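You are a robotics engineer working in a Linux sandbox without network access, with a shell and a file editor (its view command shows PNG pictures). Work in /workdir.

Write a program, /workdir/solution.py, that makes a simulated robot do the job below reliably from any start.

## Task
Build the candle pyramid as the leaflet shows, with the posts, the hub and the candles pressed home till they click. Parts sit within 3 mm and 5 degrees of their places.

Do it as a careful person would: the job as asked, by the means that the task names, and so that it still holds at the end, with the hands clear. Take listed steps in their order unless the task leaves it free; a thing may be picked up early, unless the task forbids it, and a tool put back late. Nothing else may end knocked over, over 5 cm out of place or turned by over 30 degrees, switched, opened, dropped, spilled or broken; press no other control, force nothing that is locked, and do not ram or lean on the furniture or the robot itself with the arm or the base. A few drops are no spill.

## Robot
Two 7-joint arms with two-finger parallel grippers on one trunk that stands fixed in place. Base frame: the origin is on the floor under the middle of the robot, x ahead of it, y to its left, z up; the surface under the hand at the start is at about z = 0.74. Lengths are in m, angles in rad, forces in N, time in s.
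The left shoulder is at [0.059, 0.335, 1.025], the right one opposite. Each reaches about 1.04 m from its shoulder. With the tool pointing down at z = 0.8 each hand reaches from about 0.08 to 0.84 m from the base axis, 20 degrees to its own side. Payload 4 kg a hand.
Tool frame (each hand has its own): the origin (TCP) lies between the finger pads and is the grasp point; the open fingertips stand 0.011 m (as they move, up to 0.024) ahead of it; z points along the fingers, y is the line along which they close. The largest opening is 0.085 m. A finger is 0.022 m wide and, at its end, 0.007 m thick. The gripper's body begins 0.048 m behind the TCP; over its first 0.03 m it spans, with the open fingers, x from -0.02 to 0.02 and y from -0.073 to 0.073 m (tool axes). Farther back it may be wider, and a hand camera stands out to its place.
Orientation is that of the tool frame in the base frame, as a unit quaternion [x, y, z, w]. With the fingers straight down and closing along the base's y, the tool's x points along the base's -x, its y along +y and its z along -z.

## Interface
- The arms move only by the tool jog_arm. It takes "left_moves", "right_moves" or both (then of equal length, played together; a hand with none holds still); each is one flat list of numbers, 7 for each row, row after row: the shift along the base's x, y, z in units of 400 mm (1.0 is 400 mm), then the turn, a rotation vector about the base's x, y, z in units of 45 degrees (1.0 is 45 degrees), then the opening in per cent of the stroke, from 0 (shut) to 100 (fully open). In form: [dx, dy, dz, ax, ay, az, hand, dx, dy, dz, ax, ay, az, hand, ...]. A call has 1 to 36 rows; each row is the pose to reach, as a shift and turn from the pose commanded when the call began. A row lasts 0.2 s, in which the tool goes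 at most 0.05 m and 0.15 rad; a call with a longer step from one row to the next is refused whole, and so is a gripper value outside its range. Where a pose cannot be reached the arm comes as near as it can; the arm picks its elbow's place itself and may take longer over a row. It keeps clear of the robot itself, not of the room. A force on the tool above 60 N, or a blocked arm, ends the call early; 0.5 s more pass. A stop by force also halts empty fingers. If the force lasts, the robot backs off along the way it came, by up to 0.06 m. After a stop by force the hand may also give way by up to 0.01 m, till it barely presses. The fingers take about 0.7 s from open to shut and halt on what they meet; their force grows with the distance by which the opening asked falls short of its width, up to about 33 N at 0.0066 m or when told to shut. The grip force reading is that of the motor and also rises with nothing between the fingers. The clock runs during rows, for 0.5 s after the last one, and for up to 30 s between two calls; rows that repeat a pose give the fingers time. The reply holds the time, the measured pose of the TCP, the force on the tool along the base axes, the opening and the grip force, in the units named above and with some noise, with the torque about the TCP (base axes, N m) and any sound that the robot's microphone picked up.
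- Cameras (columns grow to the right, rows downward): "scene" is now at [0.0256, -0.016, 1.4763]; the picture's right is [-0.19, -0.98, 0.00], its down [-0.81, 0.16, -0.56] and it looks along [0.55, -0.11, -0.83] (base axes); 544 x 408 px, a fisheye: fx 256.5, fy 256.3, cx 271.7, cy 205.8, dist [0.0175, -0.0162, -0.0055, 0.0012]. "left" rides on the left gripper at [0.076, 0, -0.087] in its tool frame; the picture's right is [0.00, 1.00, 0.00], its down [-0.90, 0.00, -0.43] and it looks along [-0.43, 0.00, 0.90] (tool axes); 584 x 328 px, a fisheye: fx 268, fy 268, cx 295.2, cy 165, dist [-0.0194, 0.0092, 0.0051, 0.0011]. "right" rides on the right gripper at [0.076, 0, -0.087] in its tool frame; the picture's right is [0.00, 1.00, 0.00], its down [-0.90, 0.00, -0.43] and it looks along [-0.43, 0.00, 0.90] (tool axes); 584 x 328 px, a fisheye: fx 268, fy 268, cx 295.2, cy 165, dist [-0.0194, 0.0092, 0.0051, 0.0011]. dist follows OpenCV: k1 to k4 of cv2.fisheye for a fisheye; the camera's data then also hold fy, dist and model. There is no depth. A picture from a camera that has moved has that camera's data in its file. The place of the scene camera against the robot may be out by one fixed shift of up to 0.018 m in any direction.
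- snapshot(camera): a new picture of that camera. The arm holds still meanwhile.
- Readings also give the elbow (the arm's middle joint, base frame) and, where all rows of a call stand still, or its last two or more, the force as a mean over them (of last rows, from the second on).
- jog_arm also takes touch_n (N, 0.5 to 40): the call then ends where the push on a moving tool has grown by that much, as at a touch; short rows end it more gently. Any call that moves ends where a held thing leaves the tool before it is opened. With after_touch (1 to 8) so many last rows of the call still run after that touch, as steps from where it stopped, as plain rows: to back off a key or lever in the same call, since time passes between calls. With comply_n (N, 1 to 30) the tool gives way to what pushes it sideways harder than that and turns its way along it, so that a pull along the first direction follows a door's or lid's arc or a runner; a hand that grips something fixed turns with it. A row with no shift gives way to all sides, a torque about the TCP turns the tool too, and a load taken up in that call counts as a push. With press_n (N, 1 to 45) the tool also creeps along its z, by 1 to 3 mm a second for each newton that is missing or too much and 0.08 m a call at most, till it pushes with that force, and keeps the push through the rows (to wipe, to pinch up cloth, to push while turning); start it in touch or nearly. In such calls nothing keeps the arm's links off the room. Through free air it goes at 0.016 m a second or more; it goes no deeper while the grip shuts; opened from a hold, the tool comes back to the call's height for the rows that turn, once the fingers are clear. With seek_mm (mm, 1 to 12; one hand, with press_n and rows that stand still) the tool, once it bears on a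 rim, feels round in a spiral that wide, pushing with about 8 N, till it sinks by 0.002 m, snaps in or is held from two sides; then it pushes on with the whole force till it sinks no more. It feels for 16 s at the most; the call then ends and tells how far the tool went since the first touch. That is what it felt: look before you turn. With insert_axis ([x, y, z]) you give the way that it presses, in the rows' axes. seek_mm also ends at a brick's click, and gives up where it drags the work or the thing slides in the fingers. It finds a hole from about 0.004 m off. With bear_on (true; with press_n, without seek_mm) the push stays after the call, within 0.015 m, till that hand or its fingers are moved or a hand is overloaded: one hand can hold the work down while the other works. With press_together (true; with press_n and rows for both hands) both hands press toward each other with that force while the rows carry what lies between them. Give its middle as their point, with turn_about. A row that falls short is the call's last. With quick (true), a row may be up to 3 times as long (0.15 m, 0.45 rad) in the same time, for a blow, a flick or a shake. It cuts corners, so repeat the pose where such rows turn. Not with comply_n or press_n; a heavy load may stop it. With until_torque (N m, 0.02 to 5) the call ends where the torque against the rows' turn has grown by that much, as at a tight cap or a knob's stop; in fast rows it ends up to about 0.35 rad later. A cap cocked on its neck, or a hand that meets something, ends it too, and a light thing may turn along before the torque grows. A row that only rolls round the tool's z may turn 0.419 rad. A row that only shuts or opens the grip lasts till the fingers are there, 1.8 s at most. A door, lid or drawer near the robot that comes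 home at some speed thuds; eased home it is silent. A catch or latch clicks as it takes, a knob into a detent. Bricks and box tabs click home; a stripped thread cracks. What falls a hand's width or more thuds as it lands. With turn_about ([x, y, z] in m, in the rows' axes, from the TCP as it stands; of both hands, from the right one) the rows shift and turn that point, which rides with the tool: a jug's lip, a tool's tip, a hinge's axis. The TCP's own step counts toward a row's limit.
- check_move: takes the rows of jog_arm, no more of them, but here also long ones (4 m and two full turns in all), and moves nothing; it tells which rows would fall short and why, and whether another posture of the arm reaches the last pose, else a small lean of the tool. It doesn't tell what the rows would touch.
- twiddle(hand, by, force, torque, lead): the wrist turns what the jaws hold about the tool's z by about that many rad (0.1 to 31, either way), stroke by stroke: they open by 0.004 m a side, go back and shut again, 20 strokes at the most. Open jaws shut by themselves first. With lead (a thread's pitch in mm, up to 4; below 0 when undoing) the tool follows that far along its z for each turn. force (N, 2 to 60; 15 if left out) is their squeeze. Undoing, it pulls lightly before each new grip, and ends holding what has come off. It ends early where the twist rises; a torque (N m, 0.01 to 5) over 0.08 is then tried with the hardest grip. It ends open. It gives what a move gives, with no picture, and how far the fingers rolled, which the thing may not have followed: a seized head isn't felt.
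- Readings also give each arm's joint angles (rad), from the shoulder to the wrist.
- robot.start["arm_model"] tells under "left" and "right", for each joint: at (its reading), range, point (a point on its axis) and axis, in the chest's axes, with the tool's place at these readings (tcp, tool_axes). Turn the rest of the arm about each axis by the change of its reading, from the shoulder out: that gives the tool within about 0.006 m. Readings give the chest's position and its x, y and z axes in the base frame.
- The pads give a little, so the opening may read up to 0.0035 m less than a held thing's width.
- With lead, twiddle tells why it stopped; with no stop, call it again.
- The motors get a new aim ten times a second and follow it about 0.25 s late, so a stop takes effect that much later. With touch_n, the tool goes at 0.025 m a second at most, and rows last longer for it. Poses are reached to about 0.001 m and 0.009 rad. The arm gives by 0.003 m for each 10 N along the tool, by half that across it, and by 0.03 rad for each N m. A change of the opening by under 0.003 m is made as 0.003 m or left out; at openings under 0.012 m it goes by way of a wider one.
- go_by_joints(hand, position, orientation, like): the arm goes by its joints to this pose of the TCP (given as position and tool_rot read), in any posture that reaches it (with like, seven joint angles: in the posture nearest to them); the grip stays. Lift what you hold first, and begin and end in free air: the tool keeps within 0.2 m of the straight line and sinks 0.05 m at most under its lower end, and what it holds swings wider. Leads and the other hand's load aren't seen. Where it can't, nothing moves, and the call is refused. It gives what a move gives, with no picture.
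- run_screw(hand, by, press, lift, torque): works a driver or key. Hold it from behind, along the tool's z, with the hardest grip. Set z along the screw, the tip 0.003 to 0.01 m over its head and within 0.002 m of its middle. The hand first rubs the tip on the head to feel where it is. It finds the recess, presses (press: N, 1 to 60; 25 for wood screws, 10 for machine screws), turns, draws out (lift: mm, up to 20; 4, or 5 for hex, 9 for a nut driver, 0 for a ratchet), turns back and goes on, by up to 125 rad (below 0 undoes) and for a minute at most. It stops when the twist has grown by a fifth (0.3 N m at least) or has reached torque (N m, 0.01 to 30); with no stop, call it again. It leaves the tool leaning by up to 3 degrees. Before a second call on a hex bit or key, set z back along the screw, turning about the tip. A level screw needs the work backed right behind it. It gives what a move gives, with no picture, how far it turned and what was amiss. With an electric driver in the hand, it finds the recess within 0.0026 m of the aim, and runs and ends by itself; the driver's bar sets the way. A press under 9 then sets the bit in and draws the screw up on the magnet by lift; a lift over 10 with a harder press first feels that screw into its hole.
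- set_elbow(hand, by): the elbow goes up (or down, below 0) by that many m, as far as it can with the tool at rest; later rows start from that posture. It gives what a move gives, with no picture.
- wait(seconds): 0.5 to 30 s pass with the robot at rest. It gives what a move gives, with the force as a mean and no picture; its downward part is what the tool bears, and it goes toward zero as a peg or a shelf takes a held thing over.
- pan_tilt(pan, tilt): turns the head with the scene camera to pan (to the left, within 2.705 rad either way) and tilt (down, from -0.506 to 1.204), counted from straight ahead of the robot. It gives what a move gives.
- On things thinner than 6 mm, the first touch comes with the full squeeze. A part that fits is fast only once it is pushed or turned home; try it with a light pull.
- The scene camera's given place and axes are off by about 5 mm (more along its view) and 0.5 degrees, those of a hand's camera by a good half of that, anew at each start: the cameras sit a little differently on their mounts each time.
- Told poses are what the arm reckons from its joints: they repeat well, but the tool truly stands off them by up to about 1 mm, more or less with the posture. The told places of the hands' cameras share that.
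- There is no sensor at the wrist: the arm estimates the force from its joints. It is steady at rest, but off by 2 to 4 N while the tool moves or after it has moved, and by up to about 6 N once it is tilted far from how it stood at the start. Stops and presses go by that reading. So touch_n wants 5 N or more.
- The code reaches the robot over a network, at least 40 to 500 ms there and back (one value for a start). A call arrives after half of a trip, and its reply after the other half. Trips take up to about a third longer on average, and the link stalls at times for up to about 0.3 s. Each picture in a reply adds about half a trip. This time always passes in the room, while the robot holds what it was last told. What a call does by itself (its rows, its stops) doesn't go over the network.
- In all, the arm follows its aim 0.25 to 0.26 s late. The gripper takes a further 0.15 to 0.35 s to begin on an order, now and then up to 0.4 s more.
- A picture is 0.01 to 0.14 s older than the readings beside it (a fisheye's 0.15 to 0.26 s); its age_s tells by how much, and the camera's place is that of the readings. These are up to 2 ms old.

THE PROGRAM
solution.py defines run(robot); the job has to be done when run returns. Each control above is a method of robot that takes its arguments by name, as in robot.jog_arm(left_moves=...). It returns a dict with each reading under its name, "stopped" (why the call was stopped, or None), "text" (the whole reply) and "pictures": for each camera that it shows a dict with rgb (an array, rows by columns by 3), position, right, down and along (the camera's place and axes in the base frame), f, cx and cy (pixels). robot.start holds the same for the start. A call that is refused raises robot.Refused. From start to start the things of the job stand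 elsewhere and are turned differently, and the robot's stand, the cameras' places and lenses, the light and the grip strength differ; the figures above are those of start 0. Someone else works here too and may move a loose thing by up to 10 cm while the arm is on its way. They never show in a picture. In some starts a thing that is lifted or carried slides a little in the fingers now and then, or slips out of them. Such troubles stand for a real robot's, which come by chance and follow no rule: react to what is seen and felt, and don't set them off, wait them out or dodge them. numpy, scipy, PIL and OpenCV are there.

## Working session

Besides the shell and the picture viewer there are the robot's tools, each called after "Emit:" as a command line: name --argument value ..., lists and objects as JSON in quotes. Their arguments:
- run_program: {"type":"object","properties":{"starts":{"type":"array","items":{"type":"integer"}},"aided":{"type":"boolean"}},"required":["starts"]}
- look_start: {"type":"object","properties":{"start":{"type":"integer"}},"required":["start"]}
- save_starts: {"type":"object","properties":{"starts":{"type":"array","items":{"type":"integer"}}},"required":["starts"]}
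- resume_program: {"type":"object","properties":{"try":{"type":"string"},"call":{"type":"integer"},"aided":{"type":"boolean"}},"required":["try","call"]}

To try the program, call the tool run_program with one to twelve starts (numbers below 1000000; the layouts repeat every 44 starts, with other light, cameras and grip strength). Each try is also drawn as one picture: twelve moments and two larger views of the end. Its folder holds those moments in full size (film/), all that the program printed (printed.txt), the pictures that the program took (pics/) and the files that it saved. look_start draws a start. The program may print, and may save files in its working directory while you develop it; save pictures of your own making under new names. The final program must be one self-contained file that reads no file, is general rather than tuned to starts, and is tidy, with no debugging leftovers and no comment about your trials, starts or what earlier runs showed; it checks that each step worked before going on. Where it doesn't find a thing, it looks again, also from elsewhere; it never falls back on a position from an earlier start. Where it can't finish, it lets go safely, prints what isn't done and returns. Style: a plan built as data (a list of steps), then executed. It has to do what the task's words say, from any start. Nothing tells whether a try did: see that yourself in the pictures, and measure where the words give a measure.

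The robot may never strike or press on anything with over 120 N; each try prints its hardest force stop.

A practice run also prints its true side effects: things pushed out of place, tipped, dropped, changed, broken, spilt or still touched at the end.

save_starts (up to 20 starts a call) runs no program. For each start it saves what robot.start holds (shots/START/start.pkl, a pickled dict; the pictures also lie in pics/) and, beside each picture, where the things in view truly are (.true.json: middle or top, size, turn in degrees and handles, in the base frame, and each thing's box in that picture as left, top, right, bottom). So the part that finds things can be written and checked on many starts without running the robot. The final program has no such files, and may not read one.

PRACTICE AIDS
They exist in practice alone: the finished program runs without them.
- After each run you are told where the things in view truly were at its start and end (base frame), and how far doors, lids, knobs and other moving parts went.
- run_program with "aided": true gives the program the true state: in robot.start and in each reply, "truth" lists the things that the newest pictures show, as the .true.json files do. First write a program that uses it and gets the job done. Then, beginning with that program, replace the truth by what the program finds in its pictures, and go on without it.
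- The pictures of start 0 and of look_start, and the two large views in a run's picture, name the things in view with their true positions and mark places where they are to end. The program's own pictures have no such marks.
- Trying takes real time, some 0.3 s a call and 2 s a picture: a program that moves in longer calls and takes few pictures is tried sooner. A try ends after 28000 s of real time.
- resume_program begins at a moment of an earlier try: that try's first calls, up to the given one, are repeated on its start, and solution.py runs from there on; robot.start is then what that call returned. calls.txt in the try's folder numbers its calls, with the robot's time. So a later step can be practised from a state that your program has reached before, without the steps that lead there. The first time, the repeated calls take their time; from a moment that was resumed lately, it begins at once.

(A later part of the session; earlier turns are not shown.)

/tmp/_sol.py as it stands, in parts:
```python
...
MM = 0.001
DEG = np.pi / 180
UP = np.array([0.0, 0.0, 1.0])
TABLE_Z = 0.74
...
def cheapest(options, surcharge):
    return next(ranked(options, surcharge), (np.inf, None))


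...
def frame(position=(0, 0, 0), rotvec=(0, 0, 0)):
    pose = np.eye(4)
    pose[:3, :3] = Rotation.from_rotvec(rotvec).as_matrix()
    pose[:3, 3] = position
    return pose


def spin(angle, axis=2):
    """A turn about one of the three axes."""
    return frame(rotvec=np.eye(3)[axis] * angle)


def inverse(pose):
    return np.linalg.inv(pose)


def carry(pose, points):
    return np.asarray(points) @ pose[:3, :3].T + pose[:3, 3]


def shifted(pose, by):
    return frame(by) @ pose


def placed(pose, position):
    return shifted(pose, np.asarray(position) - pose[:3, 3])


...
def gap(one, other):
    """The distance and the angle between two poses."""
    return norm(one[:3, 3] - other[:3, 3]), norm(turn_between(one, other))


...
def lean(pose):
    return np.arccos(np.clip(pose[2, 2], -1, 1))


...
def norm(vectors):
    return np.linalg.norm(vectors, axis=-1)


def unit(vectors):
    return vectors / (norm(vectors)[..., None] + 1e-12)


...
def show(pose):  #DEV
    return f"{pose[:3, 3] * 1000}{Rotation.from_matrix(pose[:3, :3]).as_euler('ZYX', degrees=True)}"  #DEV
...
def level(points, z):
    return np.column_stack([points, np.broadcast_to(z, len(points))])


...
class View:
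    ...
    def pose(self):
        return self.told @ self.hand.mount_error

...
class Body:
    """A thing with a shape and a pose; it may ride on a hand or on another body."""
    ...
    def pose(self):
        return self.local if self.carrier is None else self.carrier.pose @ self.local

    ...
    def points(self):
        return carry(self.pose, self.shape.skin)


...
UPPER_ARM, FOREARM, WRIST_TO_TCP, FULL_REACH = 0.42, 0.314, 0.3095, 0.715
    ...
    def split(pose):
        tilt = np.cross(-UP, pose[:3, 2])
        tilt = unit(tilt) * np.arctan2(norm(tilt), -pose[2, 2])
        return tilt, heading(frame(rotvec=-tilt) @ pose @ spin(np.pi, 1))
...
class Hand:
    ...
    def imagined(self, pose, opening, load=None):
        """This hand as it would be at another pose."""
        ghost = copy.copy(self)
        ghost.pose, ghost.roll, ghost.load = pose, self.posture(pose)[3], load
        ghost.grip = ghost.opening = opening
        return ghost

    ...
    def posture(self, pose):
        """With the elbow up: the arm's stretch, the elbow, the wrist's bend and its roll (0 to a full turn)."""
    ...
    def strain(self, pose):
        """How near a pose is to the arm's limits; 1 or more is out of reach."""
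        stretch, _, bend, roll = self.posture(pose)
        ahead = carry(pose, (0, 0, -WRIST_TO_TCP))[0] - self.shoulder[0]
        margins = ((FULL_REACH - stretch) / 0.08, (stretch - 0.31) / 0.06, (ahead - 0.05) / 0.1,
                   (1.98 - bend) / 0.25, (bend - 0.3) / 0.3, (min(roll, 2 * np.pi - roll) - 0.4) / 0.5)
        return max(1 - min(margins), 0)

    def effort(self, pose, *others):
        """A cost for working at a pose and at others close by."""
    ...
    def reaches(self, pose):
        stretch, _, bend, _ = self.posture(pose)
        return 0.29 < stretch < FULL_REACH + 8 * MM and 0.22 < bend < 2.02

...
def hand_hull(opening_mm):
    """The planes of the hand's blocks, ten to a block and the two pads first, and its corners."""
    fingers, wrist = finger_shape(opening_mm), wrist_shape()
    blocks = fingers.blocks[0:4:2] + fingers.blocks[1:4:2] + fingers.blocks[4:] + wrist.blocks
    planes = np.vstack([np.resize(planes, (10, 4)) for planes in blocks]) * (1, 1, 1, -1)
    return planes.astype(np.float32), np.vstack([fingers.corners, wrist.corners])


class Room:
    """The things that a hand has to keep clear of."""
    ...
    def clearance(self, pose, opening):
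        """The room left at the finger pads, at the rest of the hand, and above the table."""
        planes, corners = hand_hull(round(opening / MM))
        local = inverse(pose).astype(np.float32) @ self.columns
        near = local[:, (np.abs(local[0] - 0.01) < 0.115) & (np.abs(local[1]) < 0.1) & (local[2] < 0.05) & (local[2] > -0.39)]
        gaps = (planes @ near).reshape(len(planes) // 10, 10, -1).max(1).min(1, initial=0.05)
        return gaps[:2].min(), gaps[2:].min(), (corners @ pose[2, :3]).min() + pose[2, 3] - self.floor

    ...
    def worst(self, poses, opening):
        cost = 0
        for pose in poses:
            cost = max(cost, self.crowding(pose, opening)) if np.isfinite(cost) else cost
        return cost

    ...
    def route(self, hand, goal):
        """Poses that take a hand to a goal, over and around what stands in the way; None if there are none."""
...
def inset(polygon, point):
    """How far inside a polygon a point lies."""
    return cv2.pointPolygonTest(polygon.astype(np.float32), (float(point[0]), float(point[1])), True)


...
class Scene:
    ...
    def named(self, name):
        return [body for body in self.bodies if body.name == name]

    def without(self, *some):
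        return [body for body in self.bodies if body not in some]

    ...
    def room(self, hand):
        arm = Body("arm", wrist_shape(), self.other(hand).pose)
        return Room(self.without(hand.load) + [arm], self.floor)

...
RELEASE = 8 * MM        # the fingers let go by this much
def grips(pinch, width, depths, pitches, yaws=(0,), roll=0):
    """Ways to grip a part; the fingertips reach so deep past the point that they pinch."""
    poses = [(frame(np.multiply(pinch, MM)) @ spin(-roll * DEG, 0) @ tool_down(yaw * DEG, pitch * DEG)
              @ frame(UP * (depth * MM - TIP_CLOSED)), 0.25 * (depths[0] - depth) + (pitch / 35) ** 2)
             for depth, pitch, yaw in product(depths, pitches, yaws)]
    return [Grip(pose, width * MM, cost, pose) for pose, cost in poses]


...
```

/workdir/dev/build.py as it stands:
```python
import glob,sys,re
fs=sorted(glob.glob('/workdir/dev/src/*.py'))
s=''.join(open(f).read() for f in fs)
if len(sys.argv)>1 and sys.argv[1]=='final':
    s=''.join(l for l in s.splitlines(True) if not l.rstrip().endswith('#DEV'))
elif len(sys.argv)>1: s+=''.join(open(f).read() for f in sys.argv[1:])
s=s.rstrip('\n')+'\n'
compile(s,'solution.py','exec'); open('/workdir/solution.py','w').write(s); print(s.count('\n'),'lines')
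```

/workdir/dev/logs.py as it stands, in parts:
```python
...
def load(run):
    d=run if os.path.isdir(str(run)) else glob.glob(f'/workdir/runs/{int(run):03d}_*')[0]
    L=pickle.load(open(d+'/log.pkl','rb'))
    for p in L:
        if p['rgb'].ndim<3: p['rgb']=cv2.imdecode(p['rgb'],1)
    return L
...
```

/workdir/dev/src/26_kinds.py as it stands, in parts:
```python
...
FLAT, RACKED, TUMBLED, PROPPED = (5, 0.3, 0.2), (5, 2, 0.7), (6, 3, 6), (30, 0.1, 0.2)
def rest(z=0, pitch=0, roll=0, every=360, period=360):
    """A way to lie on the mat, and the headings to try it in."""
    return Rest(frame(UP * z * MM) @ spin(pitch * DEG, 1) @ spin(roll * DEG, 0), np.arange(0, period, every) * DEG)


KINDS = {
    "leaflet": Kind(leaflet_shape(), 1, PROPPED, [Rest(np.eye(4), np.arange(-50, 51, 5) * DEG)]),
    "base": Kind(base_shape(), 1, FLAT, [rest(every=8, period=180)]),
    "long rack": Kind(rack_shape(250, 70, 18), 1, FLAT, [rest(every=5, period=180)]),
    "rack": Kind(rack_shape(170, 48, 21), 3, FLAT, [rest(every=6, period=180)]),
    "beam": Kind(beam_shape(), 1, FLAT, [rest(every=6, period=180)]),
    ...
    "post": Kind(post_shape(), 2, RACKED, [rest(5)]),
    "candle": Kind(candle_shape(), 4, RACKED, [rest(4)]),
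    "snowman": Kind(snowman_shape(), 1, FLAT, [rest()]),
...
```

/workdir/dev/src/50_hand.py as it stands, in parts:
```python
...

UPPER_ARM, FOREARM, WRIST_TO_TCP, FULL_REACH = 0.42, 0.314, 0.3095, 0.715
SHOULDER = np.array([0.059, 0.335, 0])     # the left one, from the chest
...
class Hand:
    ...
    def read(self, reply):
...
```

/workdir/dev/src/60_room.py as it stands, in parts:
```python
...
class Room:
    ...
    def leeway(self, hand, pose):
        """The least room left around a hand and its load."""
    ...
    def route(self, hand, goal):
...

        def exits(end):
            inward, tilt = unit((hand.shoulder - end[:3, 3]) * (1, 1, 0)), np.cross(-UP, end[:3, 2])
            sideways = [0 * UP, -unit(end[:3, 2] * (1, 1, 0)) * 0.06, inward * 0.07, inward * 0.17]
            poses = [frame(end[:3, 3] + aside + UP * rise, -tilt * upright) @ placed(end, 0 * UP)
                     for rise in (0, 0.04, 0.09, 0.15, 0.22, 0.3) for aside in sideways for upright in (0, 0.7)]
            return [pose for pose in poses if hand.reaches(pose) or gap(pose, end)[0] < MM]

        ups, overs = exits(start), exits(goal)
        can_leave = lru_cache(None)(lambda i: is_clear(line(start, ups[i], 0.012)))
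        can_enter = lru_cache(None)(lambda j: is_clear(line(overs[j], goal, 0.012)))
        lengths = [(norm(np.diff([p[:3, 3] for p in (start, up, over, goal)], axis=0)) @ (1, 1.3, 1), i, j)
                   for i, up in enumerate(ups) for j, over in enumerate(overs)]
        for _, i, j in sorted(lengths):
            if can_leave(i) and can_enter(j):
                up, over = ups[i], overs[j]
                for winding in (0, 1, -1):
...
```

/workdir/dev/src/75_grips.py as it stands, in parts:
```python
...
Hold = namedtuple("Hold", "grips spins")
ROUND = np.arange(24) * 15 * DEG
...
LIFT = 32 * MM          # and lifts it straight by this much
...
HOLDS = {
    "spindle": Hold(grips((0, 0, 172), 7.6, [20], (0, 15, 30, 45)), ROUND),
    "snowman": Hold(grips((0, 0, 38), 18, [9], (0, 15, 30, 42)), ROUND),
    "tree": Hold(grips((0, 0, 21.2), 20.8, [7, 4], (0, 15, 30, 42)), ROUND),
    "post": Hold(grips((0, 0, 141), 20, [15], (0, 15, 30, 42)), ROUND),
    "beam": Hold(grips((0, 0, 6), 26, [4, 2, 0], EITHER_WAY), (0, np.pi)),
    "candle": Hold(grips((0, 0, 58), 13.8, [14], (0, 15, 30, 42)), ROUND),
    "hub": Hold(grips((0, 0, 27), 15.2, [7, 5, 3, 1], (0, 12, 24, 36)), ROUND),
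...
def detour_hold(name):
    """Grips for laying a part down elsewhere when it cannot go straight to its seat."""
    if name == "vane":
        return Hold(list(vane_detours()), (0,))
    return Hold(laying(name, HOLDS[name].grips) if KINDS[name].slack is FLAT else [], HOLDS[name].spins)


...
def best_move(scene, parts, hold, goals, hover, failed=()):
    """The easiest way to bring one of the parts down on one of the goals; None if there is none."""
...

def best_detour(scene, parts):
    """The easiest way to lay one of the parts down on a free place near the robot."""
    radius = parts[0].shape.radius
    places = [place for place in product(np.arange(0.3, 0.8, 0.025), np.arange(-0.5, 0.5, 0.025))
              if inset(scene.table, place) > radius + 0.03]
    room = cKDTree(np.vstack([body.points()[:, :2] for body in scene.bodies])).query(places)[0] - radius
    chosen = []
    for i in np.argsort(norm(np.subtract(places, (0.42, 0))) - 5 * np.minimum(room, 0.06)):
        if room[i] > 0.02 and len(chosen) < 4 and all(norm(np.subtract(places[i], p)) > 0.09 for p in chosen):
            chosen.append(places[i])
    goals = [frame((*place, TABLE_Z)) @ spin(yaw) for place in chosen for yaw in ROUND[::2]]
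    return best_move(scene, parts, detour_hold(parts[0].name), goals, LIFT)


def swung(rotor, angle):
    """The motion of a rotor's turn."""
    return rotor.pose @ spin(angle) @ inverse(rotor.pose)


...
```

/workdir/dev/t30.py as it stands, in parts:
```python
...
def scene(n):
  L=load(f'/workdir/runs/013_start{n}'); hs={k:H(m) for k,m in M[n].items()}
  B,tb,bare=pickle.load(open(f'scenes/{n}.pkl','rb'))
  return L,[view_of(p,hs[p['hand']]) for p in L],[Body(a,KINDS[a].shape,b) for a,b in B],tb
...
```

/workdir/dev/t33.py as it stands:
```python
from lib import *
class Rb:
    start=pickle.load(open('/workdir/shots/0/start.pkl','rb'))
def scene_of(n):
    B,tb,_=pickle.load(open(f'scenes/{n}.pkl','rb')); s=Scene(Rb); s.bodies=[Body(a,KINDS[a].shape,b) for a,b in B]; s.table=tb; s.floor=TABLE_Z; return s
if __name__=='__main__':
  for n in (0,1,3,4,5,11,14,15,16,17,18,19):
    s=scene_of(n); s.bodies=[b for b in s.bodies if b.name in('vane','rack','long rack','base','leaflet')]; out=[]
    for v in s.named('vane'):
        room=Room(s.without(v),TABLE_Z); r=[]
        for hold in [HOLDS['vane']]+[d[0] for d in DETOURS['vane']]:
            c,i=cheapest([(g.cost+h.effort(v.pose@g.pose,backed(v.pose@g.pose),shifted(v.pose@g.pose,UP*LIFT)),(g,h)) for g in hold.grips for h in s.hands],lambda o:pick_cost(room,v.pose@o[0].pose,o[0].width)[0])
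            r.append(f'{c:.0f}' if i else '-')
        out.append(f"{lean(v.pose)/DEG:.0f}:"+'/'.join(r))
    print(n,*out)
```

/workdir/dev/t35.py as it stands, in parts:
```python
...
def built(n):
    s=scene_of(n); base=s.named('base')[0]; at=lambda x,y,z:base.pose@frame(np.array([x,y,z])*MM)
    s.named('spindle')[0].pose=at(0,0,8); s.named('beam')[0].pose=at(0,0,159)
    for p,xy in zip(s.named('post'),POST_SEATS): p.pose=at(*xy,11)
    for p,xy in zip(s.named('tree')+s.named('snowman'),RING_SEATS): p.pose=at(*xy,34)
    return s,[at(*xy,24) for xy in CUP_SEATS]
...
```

```bash
cd /workdir/dev && cat > t36.py <<'E'
from t35 import *
names='pad pad link link palm housing wrist cam back plate'.split()
def limit(s,p,op):
    planes,_=hand_hull(op); best=(1,)
    for b in s.bodies:
        L=level(carry(inverse(p),b.points()),1).T; g=(planes@L).reshape(-1,10,L.shape[1]).max(1).min(1)
        best=min(best,(g.min(),names[g.argmin()],b.name))
    return best
for n in (17,):
    s,cups=built(n); room=Room(s.bodies,TABLE_Z)
    for cup in sorted(cups,key=lambda c:-c[0,3])[:2]:
        for h in s.hands:
          for depth in (4,1):
            for pitch in (-20,-15,-11,-8,-6,-4,4,6,8,11,15,20):
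                g=grips((0,0,58),13.8,[depth],[pitch])[0]; r=[]
                for a in range(0,360,5):
                    p=placed(spin(a*DEG),cup[:3,3])@g.pose; st=max(h.strain(p),h.strain(shifted(p,UP*.034)))
                    if st<1: r.append((min(min(room.clearance(shifted(p,UP*z),.022)[:2]) for z in (0,.012,.024,.034))*1000,a,st))
                if r:
                    c,a,st=max(r); p=placed(spin(a*DEG),cup[:3,3])@g.pose
                    print((cup[:2,3]*1000).round(),h.side,depth,pitch,f"{c:.0f}mm@{a}/{st:.1f}",min(limit(s,shifted(p,UP*z),22) for z in (0,.012,.024,.034))[1:])
E
OMP_NUM_THREADS=1 python3 t36.py; python3 - <<'E'
import pickle
s=pickle.load(open('/workdir/shots/0/start.pkl','rb'))
print(s['arm_model']['right'])
E
```

```text
[719.  68.] left 4 -20 -6mm@185/0.0 ('palm', 'beam')
[719.  68.] left 4 -15 -1mm@180/0.2 ('housing', 'beam')
[719.  68.] left 4 -11 2mm@180/0.5 ('housing', 'beam')
[719.  68.] left 4 -8 4mm@170/0.6 ('housing', 'beam')
[719.  68.] left 4 -6 6mm@175/0.8 ('housing', 'beam')
[719.  68.] left 4 -4 8mm@180/0.9 ('housing', 'beam')
[719.  68.] left 4 4 6mm@5/0.9 ('cam', 'beam')
[719.  68.] left 4 6 3mm@5/0.8 ('cam', 'beam')
[719.  68.] left 4 8 1mm@0/1.0 ('cam', 'beam')
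[719.  68.] left 4 11 -2mm@0/0.9 ('cam', 'beam')
[719.  68.] left 4 15 -6mm@0/0.8 ('cam', 'beam')
[719.  68.] left 4 20 -10mm@0/0.7 ('cam', 'beam')
[719.  68.] left 1 -20 -4mm@180/0.0 ('housing', 'post')
[719.  68.] left 1 -15 1mm@180/0.2 ('housing', 'post')
[719.  68.] left 1 -11 4mm@185/0.5 ('housing', 'beam')
[719.  68.] left 1 -8 7mm@180/0.7 ('housing', 'beam')
[719.  68.] left 1 -6 9mm@170/0.8 ('housing', 'beam')
[719.  68.] left 1 -4 10mm@175/0.9 ('housing', 'beam')
[719.  68.] left 1 4 9mm@5/0.9 ('cam', 'beam')
[719.  68.] left 1 6 6mm@5/0.8 ('cam', 'beam')
[719.  68.] left 1 8 4mm@5/0.8 ('cam', 'beam')
[719.  68.] left 1 11 1mm@0/0.9 ('cam', 'beam')
[719.  68.] left 1 15 -3mm@0/0.8 ('cam', 'beam')
[719.  68.] left 1 20 -7mm@0/0.7 ('cam', 'beam')
[719.  68.] right 4 -20 -6mm@185/0.7 ('palm', 'beam')
[719.  68.] right 4 -15 -2mm@190/0.9 ('housing', 'beam')
[719.  68.] right 4 15 -6mm@5/1.0 ('cam', 'beam')
[719.  68.] right 4 20 -10mm@0/0.7 ('cam', 'beam')
[719.  68.] right 1 -20 -4mm@180/0.7 ('housing', 'post')
[719.  68.] right 1 -15 0mm@185/1.0 ('housing', 'beam')
[719.  68.] right 1 15 -3mm@5/1.0 ('cam', 'beam')
[719.  68.] right 1 20 -7mm@0/0.7 ('cam', 'beam')
[718. -24.] left 4 -20 -6mm@175/0.4 ('housing', 'beam')
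[718. -24.] left 4 -15 -1mm@180/0.7 ('housing', 'beam')
[718. -24.] left 4 -11 2mm@180/1.0 ('housing', 'beam')
[718. -24.] left 4 11 -2mm@0/1.0 ('cam', 'beam')
[718. -24.] left 4 15 -6mm@0/0.7 ('cam', 'beam')
[718. -24.] left 4 20 -10mm@0/0.4 ('cam', 'beam')
[718. -24.] left 1 -20 -5mm@180/0.4 ('housing', 'post')
[718. -24.] left 1 -15 0mm@175/0.7 ('housing', 'beam')
[718. -24.] left 1 -11 4mm@175/0.9 ('housing', 'beam')
[718. -24.] left 1 11 1mm@0/1.0 ('cam', 'beam')
[718. -24.] left 1 15 -3mm@0/0.7 ('cam', 'beam')
[718. -24.] left 1 20 -7mm@0/0.4 ('cam', 'beam')
[718. -24.] right 4 -20 -6mm@175/0.2 ('housing', 'beam')
[718. -24.] right 4 -15 -1mm@180/0.4 ('housing', 'beam')
[718. -24.] right 4 -11 2mm@180/0.7 ('housing', 'beam')
[718. -24.] right 4 -8 4mm@170/0.9 ('housing', 'beam')
[718. -24.] right 4 -6 6mm@190/1.0 ('housing', 'beam')
[718. -24.] right 4 8 1mm@0/0.9 ('cam', 'beam')
[718. -24.] right 4 11 -2mm@0/0.8 ('cam', 'beam')
[718. -24.] right 4 15 -6mm@0/0.7 ('cam', 'beam')
[718. -24.] right 4 20 -10mm@0/0.6 ('cam', 'beam')
[718. -24.] right 1 -20 -5mm@180/0.1 ('housing', 'post')
[718. -24.] right 1 -15 0mm@175/0.5 ('housing', 'beam')
[718. -24.] right 1 -11 4mm@175/0.7 ('housing', 'beam')
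[718. -24.] right 1 -8 7mm@180/0.9 ('housing', 'beam')
[718. -24.] right 1 -6 9mm@185/1.0 ('housing', 'beam')
[718. -24.] right 1 8 4mm@355/0.9 ('cam', 'beam')
[718. -24.] right 1 11 1mm@0/0.8 ('cam', 'beam')
[718. -24.] right 1 15 -3mm@0/0.7 ('cam', 'beam')
[718. -24.] right 1 20 -7mm@0/0.6 ('cam', 'beam')
{'at': [-0.2056, 0.5435, -0.87755, 1.35542, 0.41329, 1.43065, 2.48622], 'range': [[-3.05433, 3.05433], [-2.19911, 2.19911], [-3.05433, 3.05433], [0.03491, 2.53073], [-3.05433, 3.05433], [-2.04204, 2.04204], [-3.05433, 3.05433]], 'point': [[0.06, -0.33, -0.1284], [0.0589, -0.3353, 0.0], [0.1641, -0.3637, 0.1801], [0.2674, -0.3811, 0.3626], [0.4276, -0.2503, 0.336], [0.5106, -0.1862, 0.3212], [0.5105, -0.1861, 0.1537]], 'axis': [[0.0, 0.0, 1.0], [0.2041, 0.979, 0.0], [-0.5063, 0.1056, -0.8559], [-0.5141, 0.7599, 0.3978], [-0.7846, -0.604, 0.1399], [-0.61, 0.7924, 0.0002], [0.0003, -0.0001, 1.0]], 'slides': [False, False, False, False, False, False, False], 'tcp': [0.5104, -0.1861, 0.0117], 'tool_axes': [[-1.0, -0.0006, 0.0003], [-0.0006, 1.0, 0.0001], [-0.0003, 0.0001, -1.0]]}
```

```bash
cd /workdir && ls runs/011_start0 runs/011_start0/film | head -40; ls shots | tr '\n' ' '; python3 - <<'E'
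import json,glob
for n in range(20):
    try:
        t=json.load(open(glob.glob(f'/workdir/shots/{n}/pics/*scene*.true.json')[0]))
    except Exception as e: print(n,e); continue
    t=t if isinstance(t,list) else t.get('things',t)
    for x in t:
        if 'base' in x['name']: print(n,x.get('middle') or x.get('centre'),x.get('turn') or x.get('yaw'),end=' | ')
E
```

```text
runs/011_start0:
calls.txt
film
film.png
log.pkl
pics
printed.txt
solution.py

runs/011_start0/film:
00_0s.png
01_48s.png
02_77s.png
03_116s.png
04_145s.png
05_203s.png
06_253s.png
07_353s.png
08_443s.png
09_607s.png
10_717s.png
11_818s.png
0 1 10 11 12 13 14 15 16 17 18 19 2 3 4 5 6 7 8 9 0 [0.598, -0.113, 0.759] -82.0 | 1 [0.565, 0.023, 0.759] 85.0 | 2 [0.61, -0.04, 0.759] -90.0 | 3 [0.597, -0.1, 0.759] -96.0 | 4 [0.533, 0.008, 0.759] -97.0 | 5 [0.628, -0.135, 0.759] -96.0 | 6 [0.598, 0.063, 0.759] -84.0 | 7 [0.517, -0.131, 0.759] -92.0 | 8 [0.616, -0.092, 0.759] -85.0 | 9 [0.652, 0.023, 0.759] -97.0 | 10 [0.56, -0.04, 0.759] -90.0 | 11 [0.645, 0.012, 0.759] -89.0 | 12 [0.64, 0.015, 0.759] -1.0 | 13 [0.487, 0.02, 0.759] -86.0 | 14 [0.673, -0.099, 0.759] 2.0 | 15 [0.7, 0.02, 0.759] -5.0 | 16 [0.51, 0.01, 0.759] -90.0 | 17 [0.656, 0.022, 0.759] -91.0 | 18 [0.654, -0.143, 0.759] -90.0 | 19 [0.542, -0.146, 0.759] 164.0 | 
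```

```bash
cd /workdir/dev && python3 - <<'E'
p='src/75_grips.py'; s=open(p).read()
s=s.replace('''"candle": Hold(grips((0, 0, 58), 13.8, [14], (0, 15, 30, 42)), ROUND),''','''"candle": Hold(grips((0, 0, 58), 13.8, [14, 8, 3], (0, 4, -4, -8, 15, 30, 42)), ROUND),''')
open(p,'w').write(s)
p='src/50_hand.py'; s=open(p).read()
s=s.replace("0.3095, 0.715","0.3095, 0.72")
open(p,'w').write(s)
E
cat > t37.py <<'E'
from t33 import *
for n in (0,1,3,4,5,11,14,15,16,17,18,19):
    s=scene_of(n)
    print(n,*[f"{k}{[tuple((b.pose[:2,3]*100).round().astype(int).tolist()) for b in s.named(k)]}".replace(' ','') for k in ('base','candle','post','spindle','beam','hub','tree','snowman')])
E
python3 t37.py; export OMP_NUM_THREADS=1; (python3 sim.py 5 17 & python3 sim.py 11 18; wait)
```

```text
0 base[(60,-11)] candle[(49,22),(49,26),(50,35),(49,31)] post[(61,27),(61,22)] spindle[(77,18)] beam[(35,-12)] hub[(51,10)] tree[(38,12),(42,24)] snowman[(41,1)]
1 base[(57,2)] candle[(49,50),(49,37),(49,46),(49,41)] post[(58,38),(58,32)] spindle[(75,27)] beam[(37,2)] hub[(46,25)] tree[(65,49),(42,17)] snowman[(40,35)]
3 base[(60,-10)] candle[(49,21),(49,17),(49,26),(49,30)] post[(66,28),(65,22)] spindle[(62,13)] beam[(37,-4)] hub[(45,8)] tree[(38,28),(53,39)] snowman[(54,21)]
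4 base[(53,1)] candle[(46,29),(46,34),(46,38),(46,43)] post[(60,40),(60,34)] spindle[(76,24)] beam[(37,2)] hub[(47,18)] tree[(57,47),(34,15)] snowman[(40,33)]
5 base[(63,-14)] candle[(54,24),(54,20),(53,28),(55,15)] post[(66,22),(65,16)] spindle[(76,16)] beam[(43,-10)] hub[(53,5)] tree[(45,19),(45,4)] snowman[(45,-24)]
11 base[(65,1)] candle[(52,30),(51,43),(51,35),(51,39)] post[(70,40),(70,34)] spindle[(42,31)] beam[(46,-1)] hub[(57,21)] tree[(44,20),(43,42)] snowman[(63,30)]
14 base[(67,-10)] candle[(67,18),(67,31),(67,22),(67,27)] post[(76,20),(75,26)] spindle[(77,10)] beam[(52,-4)] hub[(57,23)] tree[(48,-20),(58,9)] snowman[(53,36)]
15 base[(70,2)] candle[(58,40),(58,31),(58,27),(58,36)] post[(72,40),(72,35)] spindle[(95,25)] beam[(50,10)] hub[(61,18)] tree[(51,41),(53,34)] snowman[(54,-11)]
16 base[(51,1)] candle[(45,41),(45,28),(45,37),(45,33)] post[(56,41),(56,35)] spindle[(58,25)] beam[(33,2)] hub[(35,44)] tree[(31,34),(45,19)] snowman[(66,-5)]
17 base[(66,2)] candle[(60,27),(60,31),(60,40),(60,35)] post[(69,32),(68,37)] spindle[(78,48)] beam[(49,3)] hub[(50,42)] tree[(54,25),(88,18)] snowman[(49,31)]
18 base[(65,-14)] candle[(58,26),(57,22),(56,17),(56,13)] post[(71,22),(71,16)] spindle[(85,14)] beam[(51,-15)] hub[(58,3)] tree[(49,24),(64,13)] snowman[(47,7)]
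19 base[(54,-15)] candle[(45,13),(44,26),(45,17),(44,22)] post[(55,16),(54,21)] spindle[(33,23)] beam[(36,-15)] hub[(44,4)] tree[(34,-3),(57,34)] snowman[(34,7)]
Not finished: the candle is not in place
11 sp2l tr3l tr4l sn- TURN4 sn3l po2l po3l be4l ca2l ca2l ca7l ca- ca- ca- ca- ca- ca- ca- ca- ca- ca- ca- ca- | t=761 calls=269 pics=98 cpu=33
18 sp4l tr3r tr5r sn- TURN2 sn3r po3l po4r be3r ca2l ca2r ca7r ca11r hu2r va3r va3r va4r va4r va4r va4r va8r va8r va7r va7r va- DETOUR3 va- DETOUR3 va- TURN3 va3r | t=1236 calls=453 pics=134 cpu=73
Not finished: the vane is not in place
5 sp3l tr3r tr3l sn- TURN1 sn3r po3l po4r be2r ca2l ca2r ca7r ca10r hu2r va2r va2r va4r va4r va5r va5r va- DETOUR2 va- DETOUR2 va3r va- DETOUR2 va- DETOUR2 va4r va- va- va- va- va- va- va- va- va- va- va- va- | t=1528 calls=510 pics=162 cpu=113
Not finished: the candle is not in place
17 sp3l tr4l tr6l sn- TURN4 sn3l po2l po4l be5l ca2l ca2l ca7l ca- ca- ca- ca- ca- ca- ca- ca- ca- ca- ca- ca- | t=765 calls=269 pics=98 cpu=59
```

```bash
cd /workdir/dev && python3 - <<'E'
p='src/75_grips.py'; s=open(p).read()
s=s.replace('''if KINDS[name].slack is FLAT else [], HOLDS''','''if name not in ("spindle", "post") else [], HOLDS''')
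open(p,'w').write(s)
p='src/26_kinds.py'; s=open(p).read()
s=s.replace('''4, RACKED, [rest(4)]),''','''4, RACKED, [rest(4)], [rest()]),''')
open(p,'w').write(s)
E
export OMP_NUM_THREADS=1; grep -E "PLAN|DETOUR|TURN" /tmp/sim5.txt | tail -22 | head -12 | cut -c1-200; python3 - <<'E'
from t33 import *
s=scene_of(5)
for v in s.named('vane'): print(show(v.pose))
for v in s.named('long rack'): print(show(v.pose))
E
(python3 sim.py 17 & python3 sim.py 11; wait)
```

```text
[951] PLAN vane
[951] DETOUR 2.10 right [ 727.67 -423.48  752.69][-120.25   10.94  -29.19] [ 414.51 -221.2   752.82][ 30.   3. -20.]
[975] PLAN vane
[975] DETOUR 2.10 right [ 727.67 -423.48  752.69][-120.25   10.94  -29.19] [ 414.51 -221.2   752.82][ 30.   3. -20.]
[1026] PLAN vane 3.41 right [ 416.98 -203.59  775.59][ 35.97   0.57 150.6 ] [ 640.12 -103.47  984.59][ 68.51 -11.96 179.98] 33.80
[1071] PLAN vane
[1071] DETOUR 2.47 right [ 753.46 -279.58  752.53][-113.18   10.75  -29.9 ] [413.9  -54.86 752.82][-30.   3. -20.]
[1091] PLAN vane
[1091] DETOUR 2.47 right [ 753.46 -279.58  752.53][-113.18   10.75  -29.9 ] [413.9  -54.86 752.82][-30.   3. -20.]
[1134] PLAN vane 3.87 right [430.38 -48.2  775.59][ 155.97   -0.57 -150.6 ] [ 648.94 -162.44  984.64][ 128.51   12.04 -179.98] 33.80
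[1173] PLAN vane
[1199] PLAN vane
[ 441.45 -529.73  753.53][-12.94  11.08 -30.22]
[ 727.67 -423.48  752.69][-120.25   10.94  -29.19]
[ 753.46 -279.58  752.53][-113.18   10.75  -29.9 ]
[ 572.99 -545.31  754.05][-21.04  11.7  -31.1 ]
[ 584.1  -284.41  747.49][-39.76  -4.72 -76.52]
[ 446.59 -375.35  762.63][-0.47  1.15 -0.61]
[652.73 123.61 740.03][87.99 -0.13 -0.46]
Not finished: the candle is not in place
17 sp3l tr4l tr6l sn- TURN4 sn3l po2l po4l be5l ca2l ca2l ca7l ca- DETOUR1 ca- DETOUR1 ca- DETOUR1 ca- DETOUR1 ca- DETOUR1 ca- DETOUR1 ca- DETOUR1 ca- DETOUR1 ca- DETOUR1 ca- DETOUR1 ca- DETOUR1 ca- DETOUR1 | t=1053 calls=393 pics=110 cpu=76
Not finished: the candle is not in place
11 sp2l tr3l tr4l sn- TURN4 sn3l po2l po3l be4l ca2l ca2l ca7l ca- DETOUR1 ca- DETOUR1 ca- DETOUR1 ca- DETOUR1 ca- DETOUR1 ca- DETOUR1 ca- DETOUR1 ca- DETOUR1 ca- DETOUR1 ca- DETOUR1 ca- DETOUR1 ca- DETOUR1 | t=1069 calls=396 pics=110 cpu=94
```

View /workdir/runs/013_start5/film.png

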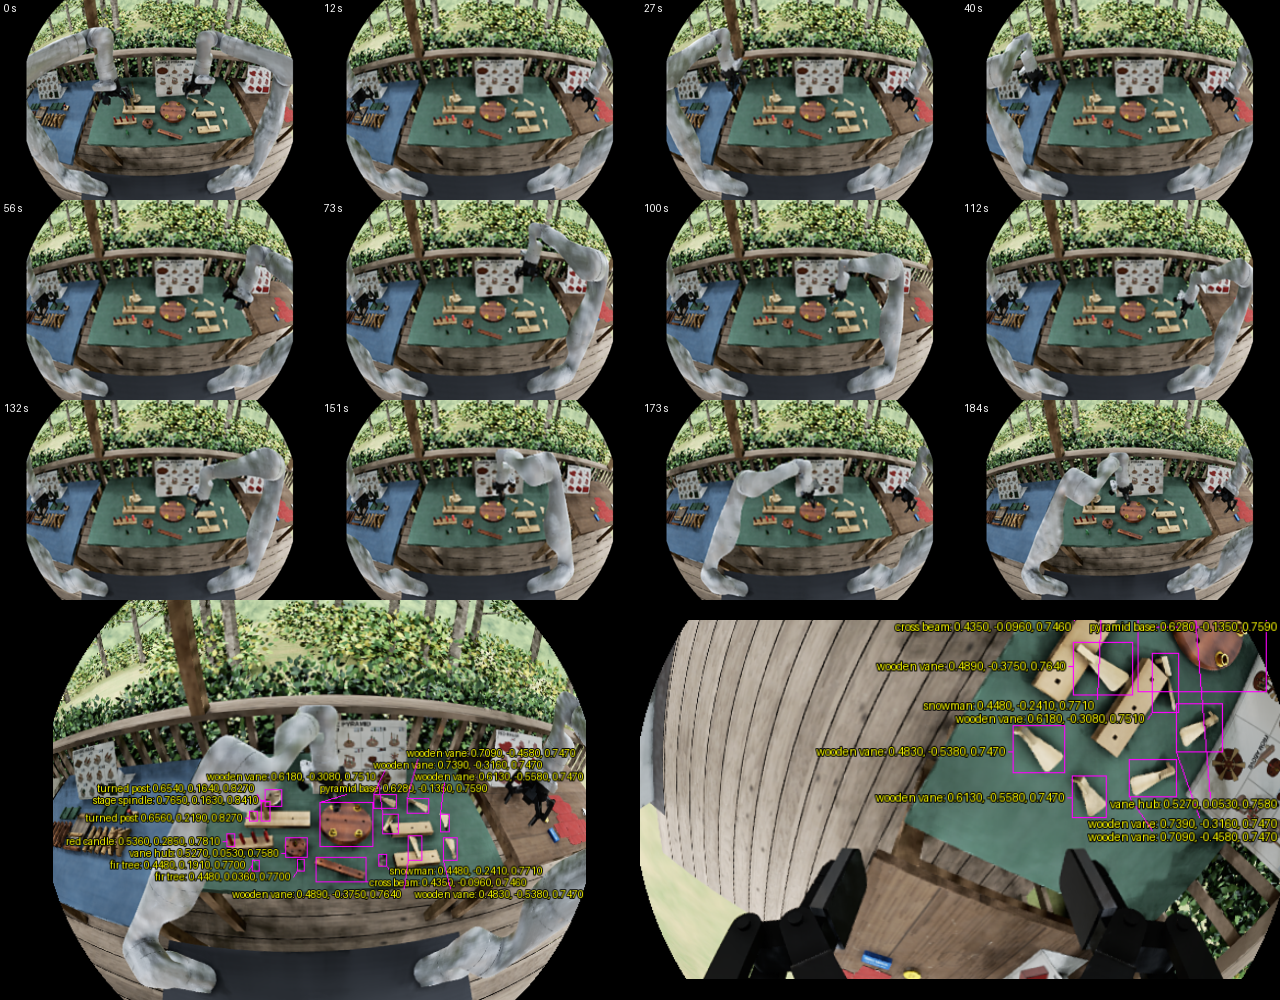

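```bash
cd /workdir/dev && grep -E "PLAN|DETOUR|TURN" /tmp/sim17.txt | tail -26 | head -6 | cut -c1-200; cat > t38.py <<'E'
from t35 import *
s,cups=built(17); cup=min([c for c in cups if c[0,3]>.7],key=lambda c:c[1,3]); c=s.named('candle')[0]; c.pose=frame((.36,-.15,.74))
whole=Room(s.bodies,TABLE_Z); h=s.hands[1]; hover=.034
for g in HOLDS['candle'].grips:
    poses=[placed(spin(a),cup[:3,3])@spin(0.3)@g.end for a in ROUND]
    cost,p=cheapest([(h.effort(p,shifted(p,UP*hover)),p) for p in poses],lambda pose: whole.worst([shifted(pose, UP * hover * k / 3) for k in range(4)], g.width + RELEASE))
    if p is not None:
        laden=h.imagined(placed(p,(.36,-.15,.86)),g.width,Body('candle',c.shape,inverse(g.pose)))
        print(round(cost+g.cost,1),show(p),h.posture(p)[0],whole.clearance(p,.022),Room(s.without(c),TABLE_Z).route(laden,shifted(p,UP*hover)) is not None)
E
OMP_NUM_THREADS=1 python3 t38.py
```

```text
[517] PLAN candle 2.02 left [602.78 307.49 810.86][-75.08  15.18 179.46] [590.17  68.48 832.35][-171.58   14.96 -179.98] 35.80
[562] PLAN candle 7.40 left [597.34 397.85 822.38][  0.08  -7.36 179.81] [716.05  68.05 843.41][ -9.58  -7.97 179.97] 35.80
[607] PLAN candle
[607] DETOUR 1.02 left [600.22 353.76 742.65][ 0.16  0.64 -0.49] [500.  250.  740.5][-0.  0. -0.]
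[643] PLAN candle
[643] DETOUR 0.95 left [500.  250.  740.5][-0.  0. -0.] [500.  150.  740.5][-15.   0.   0.]
8.2 [715.02 -24.28 843.46][  2.19  -8.   180.  ] 0.6978716804816282 (np.float32(0.014876999), np.float32(0.005014196), np.float64(0.0783360924294686)) False
```

```bash
cd /workdir/dev && python3 - <<'E'
p='src/60_room.py'; s=open(p).read()
old=s[s.index("        def exits(end):"):s.index("        ups, overs = exits")]
new='''        def exits(end):
            inward, tilt = unit((hand.shoulder - end[:3, 3]) * (1, 1, 0)), np.cross(-UP, end[:3, 2])
            across = np.cross(UP, inward)
            shifts = [0 * UP, -unit(end[:3, 2] * (1, 1, 0)) * 0.06, inward * 0.07, inward * 0.17]
            tilts = [0 * UP, -0.7 * tilt]
            if hand.posture(end)[0] > FULL_REACH - 0.06:
                shifts += [across * 0.08, across * -0.08]
                tilts += [across * 0.2, across * 0.45]
            poses = [frame(end[:3, 3] + shift + UP * rise, tilt) @ placed(end, 0 * UP)
                     for rise, shift, tilt in product((0, 0.04, 0.09, 0.15, 0.22, 0.3), shifts, tilts)]
            return [pose for pose in poses if hand.reaches(pose) or gap(pose, end)[0] + gap(pose, end)[1] < MM]

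'''
s=s.replace(old,new); open(p,'w').write(s)
E
cat >> t38.py <<'E'
room=Room(s.without(c),TABLE_Z); goal=shifted(p,UP*hover)
g=[g for g in HOLDS['candle'].grips if abs(np.degrees(lean(g.pose))-172)<1 and g.pose[0,2]<0][-1]
p=placed(spin(182.2*DEG),cup[:3,3])@g.end; goal=shifted(p,UP*hover); print(show(goal))
laden=h.imagined(placed(p,(.36,-.15,.86)),g.width,Body('candle',c.shape,inverse(g.pose)))
inward=unit((h.shoulder-goal[:3,3])*(1,1,0)); across=np.cross(UP,inward)
for rise in (0,.02,.04,.06,.09,.12,.15):
    print(rise,[(round(h.posture(q)[0],3),round(room.leeway(laden,q)*1000)) for q in [frame(goal[:3,3]+UP*rise,across*t)@placed(goal,0*UP) for t in (0,.1,.2,.3,.45)]])
E
OMP_NUM_THREADS=1 python3 t38.py
```

```text
8.2 [715.02 -24.28 843.46][  2.19  -8.   180.  ] 0.6978716804816282 (np.float32(0.014876999), np.float32(0.005014196), np.float64(0.0783360924294686)) TrueTraceback (most recent call last):
  File "/workdir/dev/t38.py", line 10, in <module>
    room=Room(s.without(c),TABLE_Z); goal=shifted(p,UP*hover)
                                          ~~~~~~~^^^^^^^^^^^^
  File "/tmp/_sol.py", line 67, in shifted
    return frame(by) @ pose
           ~~~~~~~~~~^~~~~~
ValueError: matmul: Input operand 1 does not have enough dimensions (has 0, gufunc core with signature (n?,k),(k,m?)->(n?,m?) requires 1)
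```

```bash
cd /workdir/dev && python3 - <<'E'
p='src/75_grips.py'; s=open(p).read()
old=s[s.index("def best_detour"):s.index("def swung")]
new='''def best_detour(scene, parts):
    """The easiest way to lay one of the parts down on a free place where both hands get at it."""
    radius = parts[0].shape.radius
    places = np.array([place for place in product(np.arange(0.3, 0.8, 0.025), np.arange(-0.5, 0.5, 0.025))
                       if inset(scene.table, place) > radius + 0.03])
    room = cKDTree(np.vstack([body.points()[:, :2] for body in scene.bodies])).query(places)[0] - radius
    costs = np.where(room > 0.02, norm(places - (0.42, 0)) - 5 * np.minimum(room, 0.05), np.inf)
    for _ in range(3):
        place = places[costs.argmin()]
        goals = [frame((*place, TABLE_Z)) @ spin(yaw) for yaw in ROUND[::2]]
        move = best_move(scene, parts, detour_hold(parts[0].name), goals, LIFT) if np.isfinite(costs.min()) else None
        if move:
            return move
        costs[norm(places - place) < 0.12] = np.inf
    return None


'''
s=s.replace(old,new); open(p,'w').write(s)
E
export OMP_NUM_THREADS=1; (python3 sim.py 17 & python3 sim.py 11; wait); python3 build.py
```

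```text
Not finished: the vane is not in place
11 sp2l tr3l tr4l sn- TURN4 sn3l po2l po3l be4l ca2l ca2l ca7l ca- DETOUR1 ca8r hu2l va4r va4r va4r va4r va7r va7r va9r va9r va- DETOUR3 va- DETOUR3 va5l va- va- va- va- va- va- va- va- va- va- va- va- | t=1542 calls=513 pics=162 cpu=113
17 sp3l tr4l tr6l sn- TURN4 sn3l po2l po4l be5l ca2l ca2l ca7l ca- DETOUR1 ca9r hu2l va4r va4r va4r va4r va9l TURN3 va6r va6r va9l va9l va- DETOUR2 va- DETOUR2 va4l va- DETOUR3 va- DETOUR3 va6l TURN2 va4l | t=1374 calls=499 pics=145 cpu=201
1794 lines
```

Emit:
run_program --starts '[0,4]' --aided true

```text
start 0: the program ran to its end; ended at 790 s after 339 calls; force stops 0; side effects: none; picture: runs/014_start0/film.png
truly, at the start (base frame, m): pyramid base middle [0.598, -0.113, 0.759], turned -82.0 degrees; stage spindle middle [0.772, 0.177, 0.841], turned -163.0 degrees; snowman middle [0.412, 0.009, 0.771], turned -18.0 degrees; fir tree middle [0.424, 0.243, 0.77], turned 26.0 degrees; fir tree middle [0.382, 0.122, 0.77], turned -101.0 degrees; cross beam middle [0.351, -0.116, 0.746], turned 88.0 degrees; wooden vane middle [0.411, -0.267, 0.759], turned 114.0 degrees; wooden vane middle [0.391, -0.516, 0.747], turned -86.0 degrees; wooden vane middle [0.423, -0.4, 0.764], turned 0.0 degrees; wooden vane middle [0.48, -0.531, 0.747], turned -70.0 degrees; wooden vane middle [0.618, -0.307, 0.747], turned -131.0 degrees; wooden vane middle [0.683, -0.462, 0.747], turned -140.0 degrees; turned post middle [0.61, 0.27, 0.827], turned -90.0 degrees; turned post middle [0.61, 0.215, 0.827], turned -90.0 degrees; vane hub middle [0.513, 0.103, 0.758], turned 173.0 degrees; red candle middle [0.498, 0.35, 0.781], turned -94.0 degrees
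truly, at the end (base frame, m): pyramid base middle [0.598, -0.113, 0.759], turned -82.0 degrees; stage spindle middle [0.598, -0.113, 0.849], turned -112.0 degrees; snowman middle [0.622, -0.094, 0.805], turned 46.0 degrees; fir tree middle [0.57, -0.102, 0.804], turned -11.0 degrees; fir tree middle [0.602, -0.144, 0.804], turned 41.0 degrees; cross beam middle [0.598, -0.113, 0.905], turned -81.0 degrees; wooden vane middle [0.411, -0.267, 0.759], turned 114.0 degrees; wooden vane middle [0.391, -0.516, 0.747], turned -86.0 degrees; wooden vane middle [0.423, -0.4, 0.764], turned 0.0 degrees; wooden vane middle [0.48, -0.531, 0.747], turned -70.0 degrees; wooden vane middle [0.618, -0.307, 0.747], turned -131.0 degrees; wooden vane middle [0.683, -0.462, 0.747], turned -140.0 degrees; turned post middle [0.589, -0.046, 0.834], turned -52.0 degrees; turned post middle [0.608, -0.18, 0.834], turned 9.0 degrees; vane hub middle [0.513, 0.103, 0.758], turned 173.0 degrees; red candle middle [0.529, -0.076, 0.803], turned 28.0 degrees
Not finished: the candle did not click

start 4: the program ran to its end; ended at 780 s after 323 calls; force stops 0; side effects: none; picture: runs/014_start4/film.png
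truly, at the start (base frame, m): pyramid base middle [0.533, 0.008, 0.759], turned -97.0 degrees; stage spindle middle [0.765, 0.242, 0.841], turned 36.0 degrees; snowman middle [0.404, 0.334, 0.771], turned -74.0 degrees; fir tree middle [0.565, 0.472, 0.77], turned -80.0 degrees; fir tree middle [0.34, 0.151, 0.77], turned -45.0 degrees; cross beam middle [0.369, 0.016, 0.746], turned -81.0 degrees; wooden vane middle [0.401, -0.165, 0.764], turned -3.0 degrees; wooden vane middle [0.398, -0.225, 0.764], turned -3.0 degrees; wooden vane middle [0.395, -0.285, 0.764], turned -3.0 degrees; wooden vane middle [0.658, -0.233, 0.747], turned -128.0 degrees; wooden vane middle [0.514, -0.388, 0.747], turned -144.0 degrees; wooden vane middle [0.541, -0.171, 0.753], turned 89.0 degrees; turned post middle [0.602, 0.396, 0.827], turned -91.0 degrees; turned post middle [0.601, 0.341, 0.827], turned -91.0 degrees; vane hub middle [0.466, 0.184, 0.758], turned -99.0 degrees; red candle middle [0.46, 0.425, 0.781], turned -88.0 degrees
truly, at the end (base frame, m): pyramid base middle [0.533, 0.008, 0.759], turned -97.0 degrees; stage spindle middle [0.534, 0.007, 0.849], turned -40.0 degrees; snowman middle [0.564, 0.002, 0.805], turned 36.0 degrees; fir tree middle [0.523, 0.037, 0.804], turned -87.0 degrees; fir tree middle [0.514, -0.016, 0.804], turned -102.0 degrees; cross beam middle [0.533, 0.007, 0.905], turned -97.0 degrees; wooden vane middle [0.401, -0.165, 0.764], turned -3.0 degrees; wooden vane middle [0.398, -0.225, 0.764], turned -3.0 degrees; wooden vane middle [0.395, -0.285, 0.764], turned -3.0 degrees; wooden vane middle [0.658, -0.233, 0.747], turned -128.0 degrees; wooden vane middle [0.514, -0.388, 0.747], turned -144.0 degrees; wooden vane middle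 [0.541, -0.171, 0.753], turned 89.0 degrees; turned post middle [0.542, 0.075, 0.834], turned 126.0 degrees; turned post middle [0.525, -0.06, 0.834], turned -143.0 degrees; vane hub middle [0.466, 0.184, 0.758], turned -99.0 degrees; red candle middle [0.465, -0.03, 0.803], turned 15.0 degrees
Not finished: the candle did not click
```

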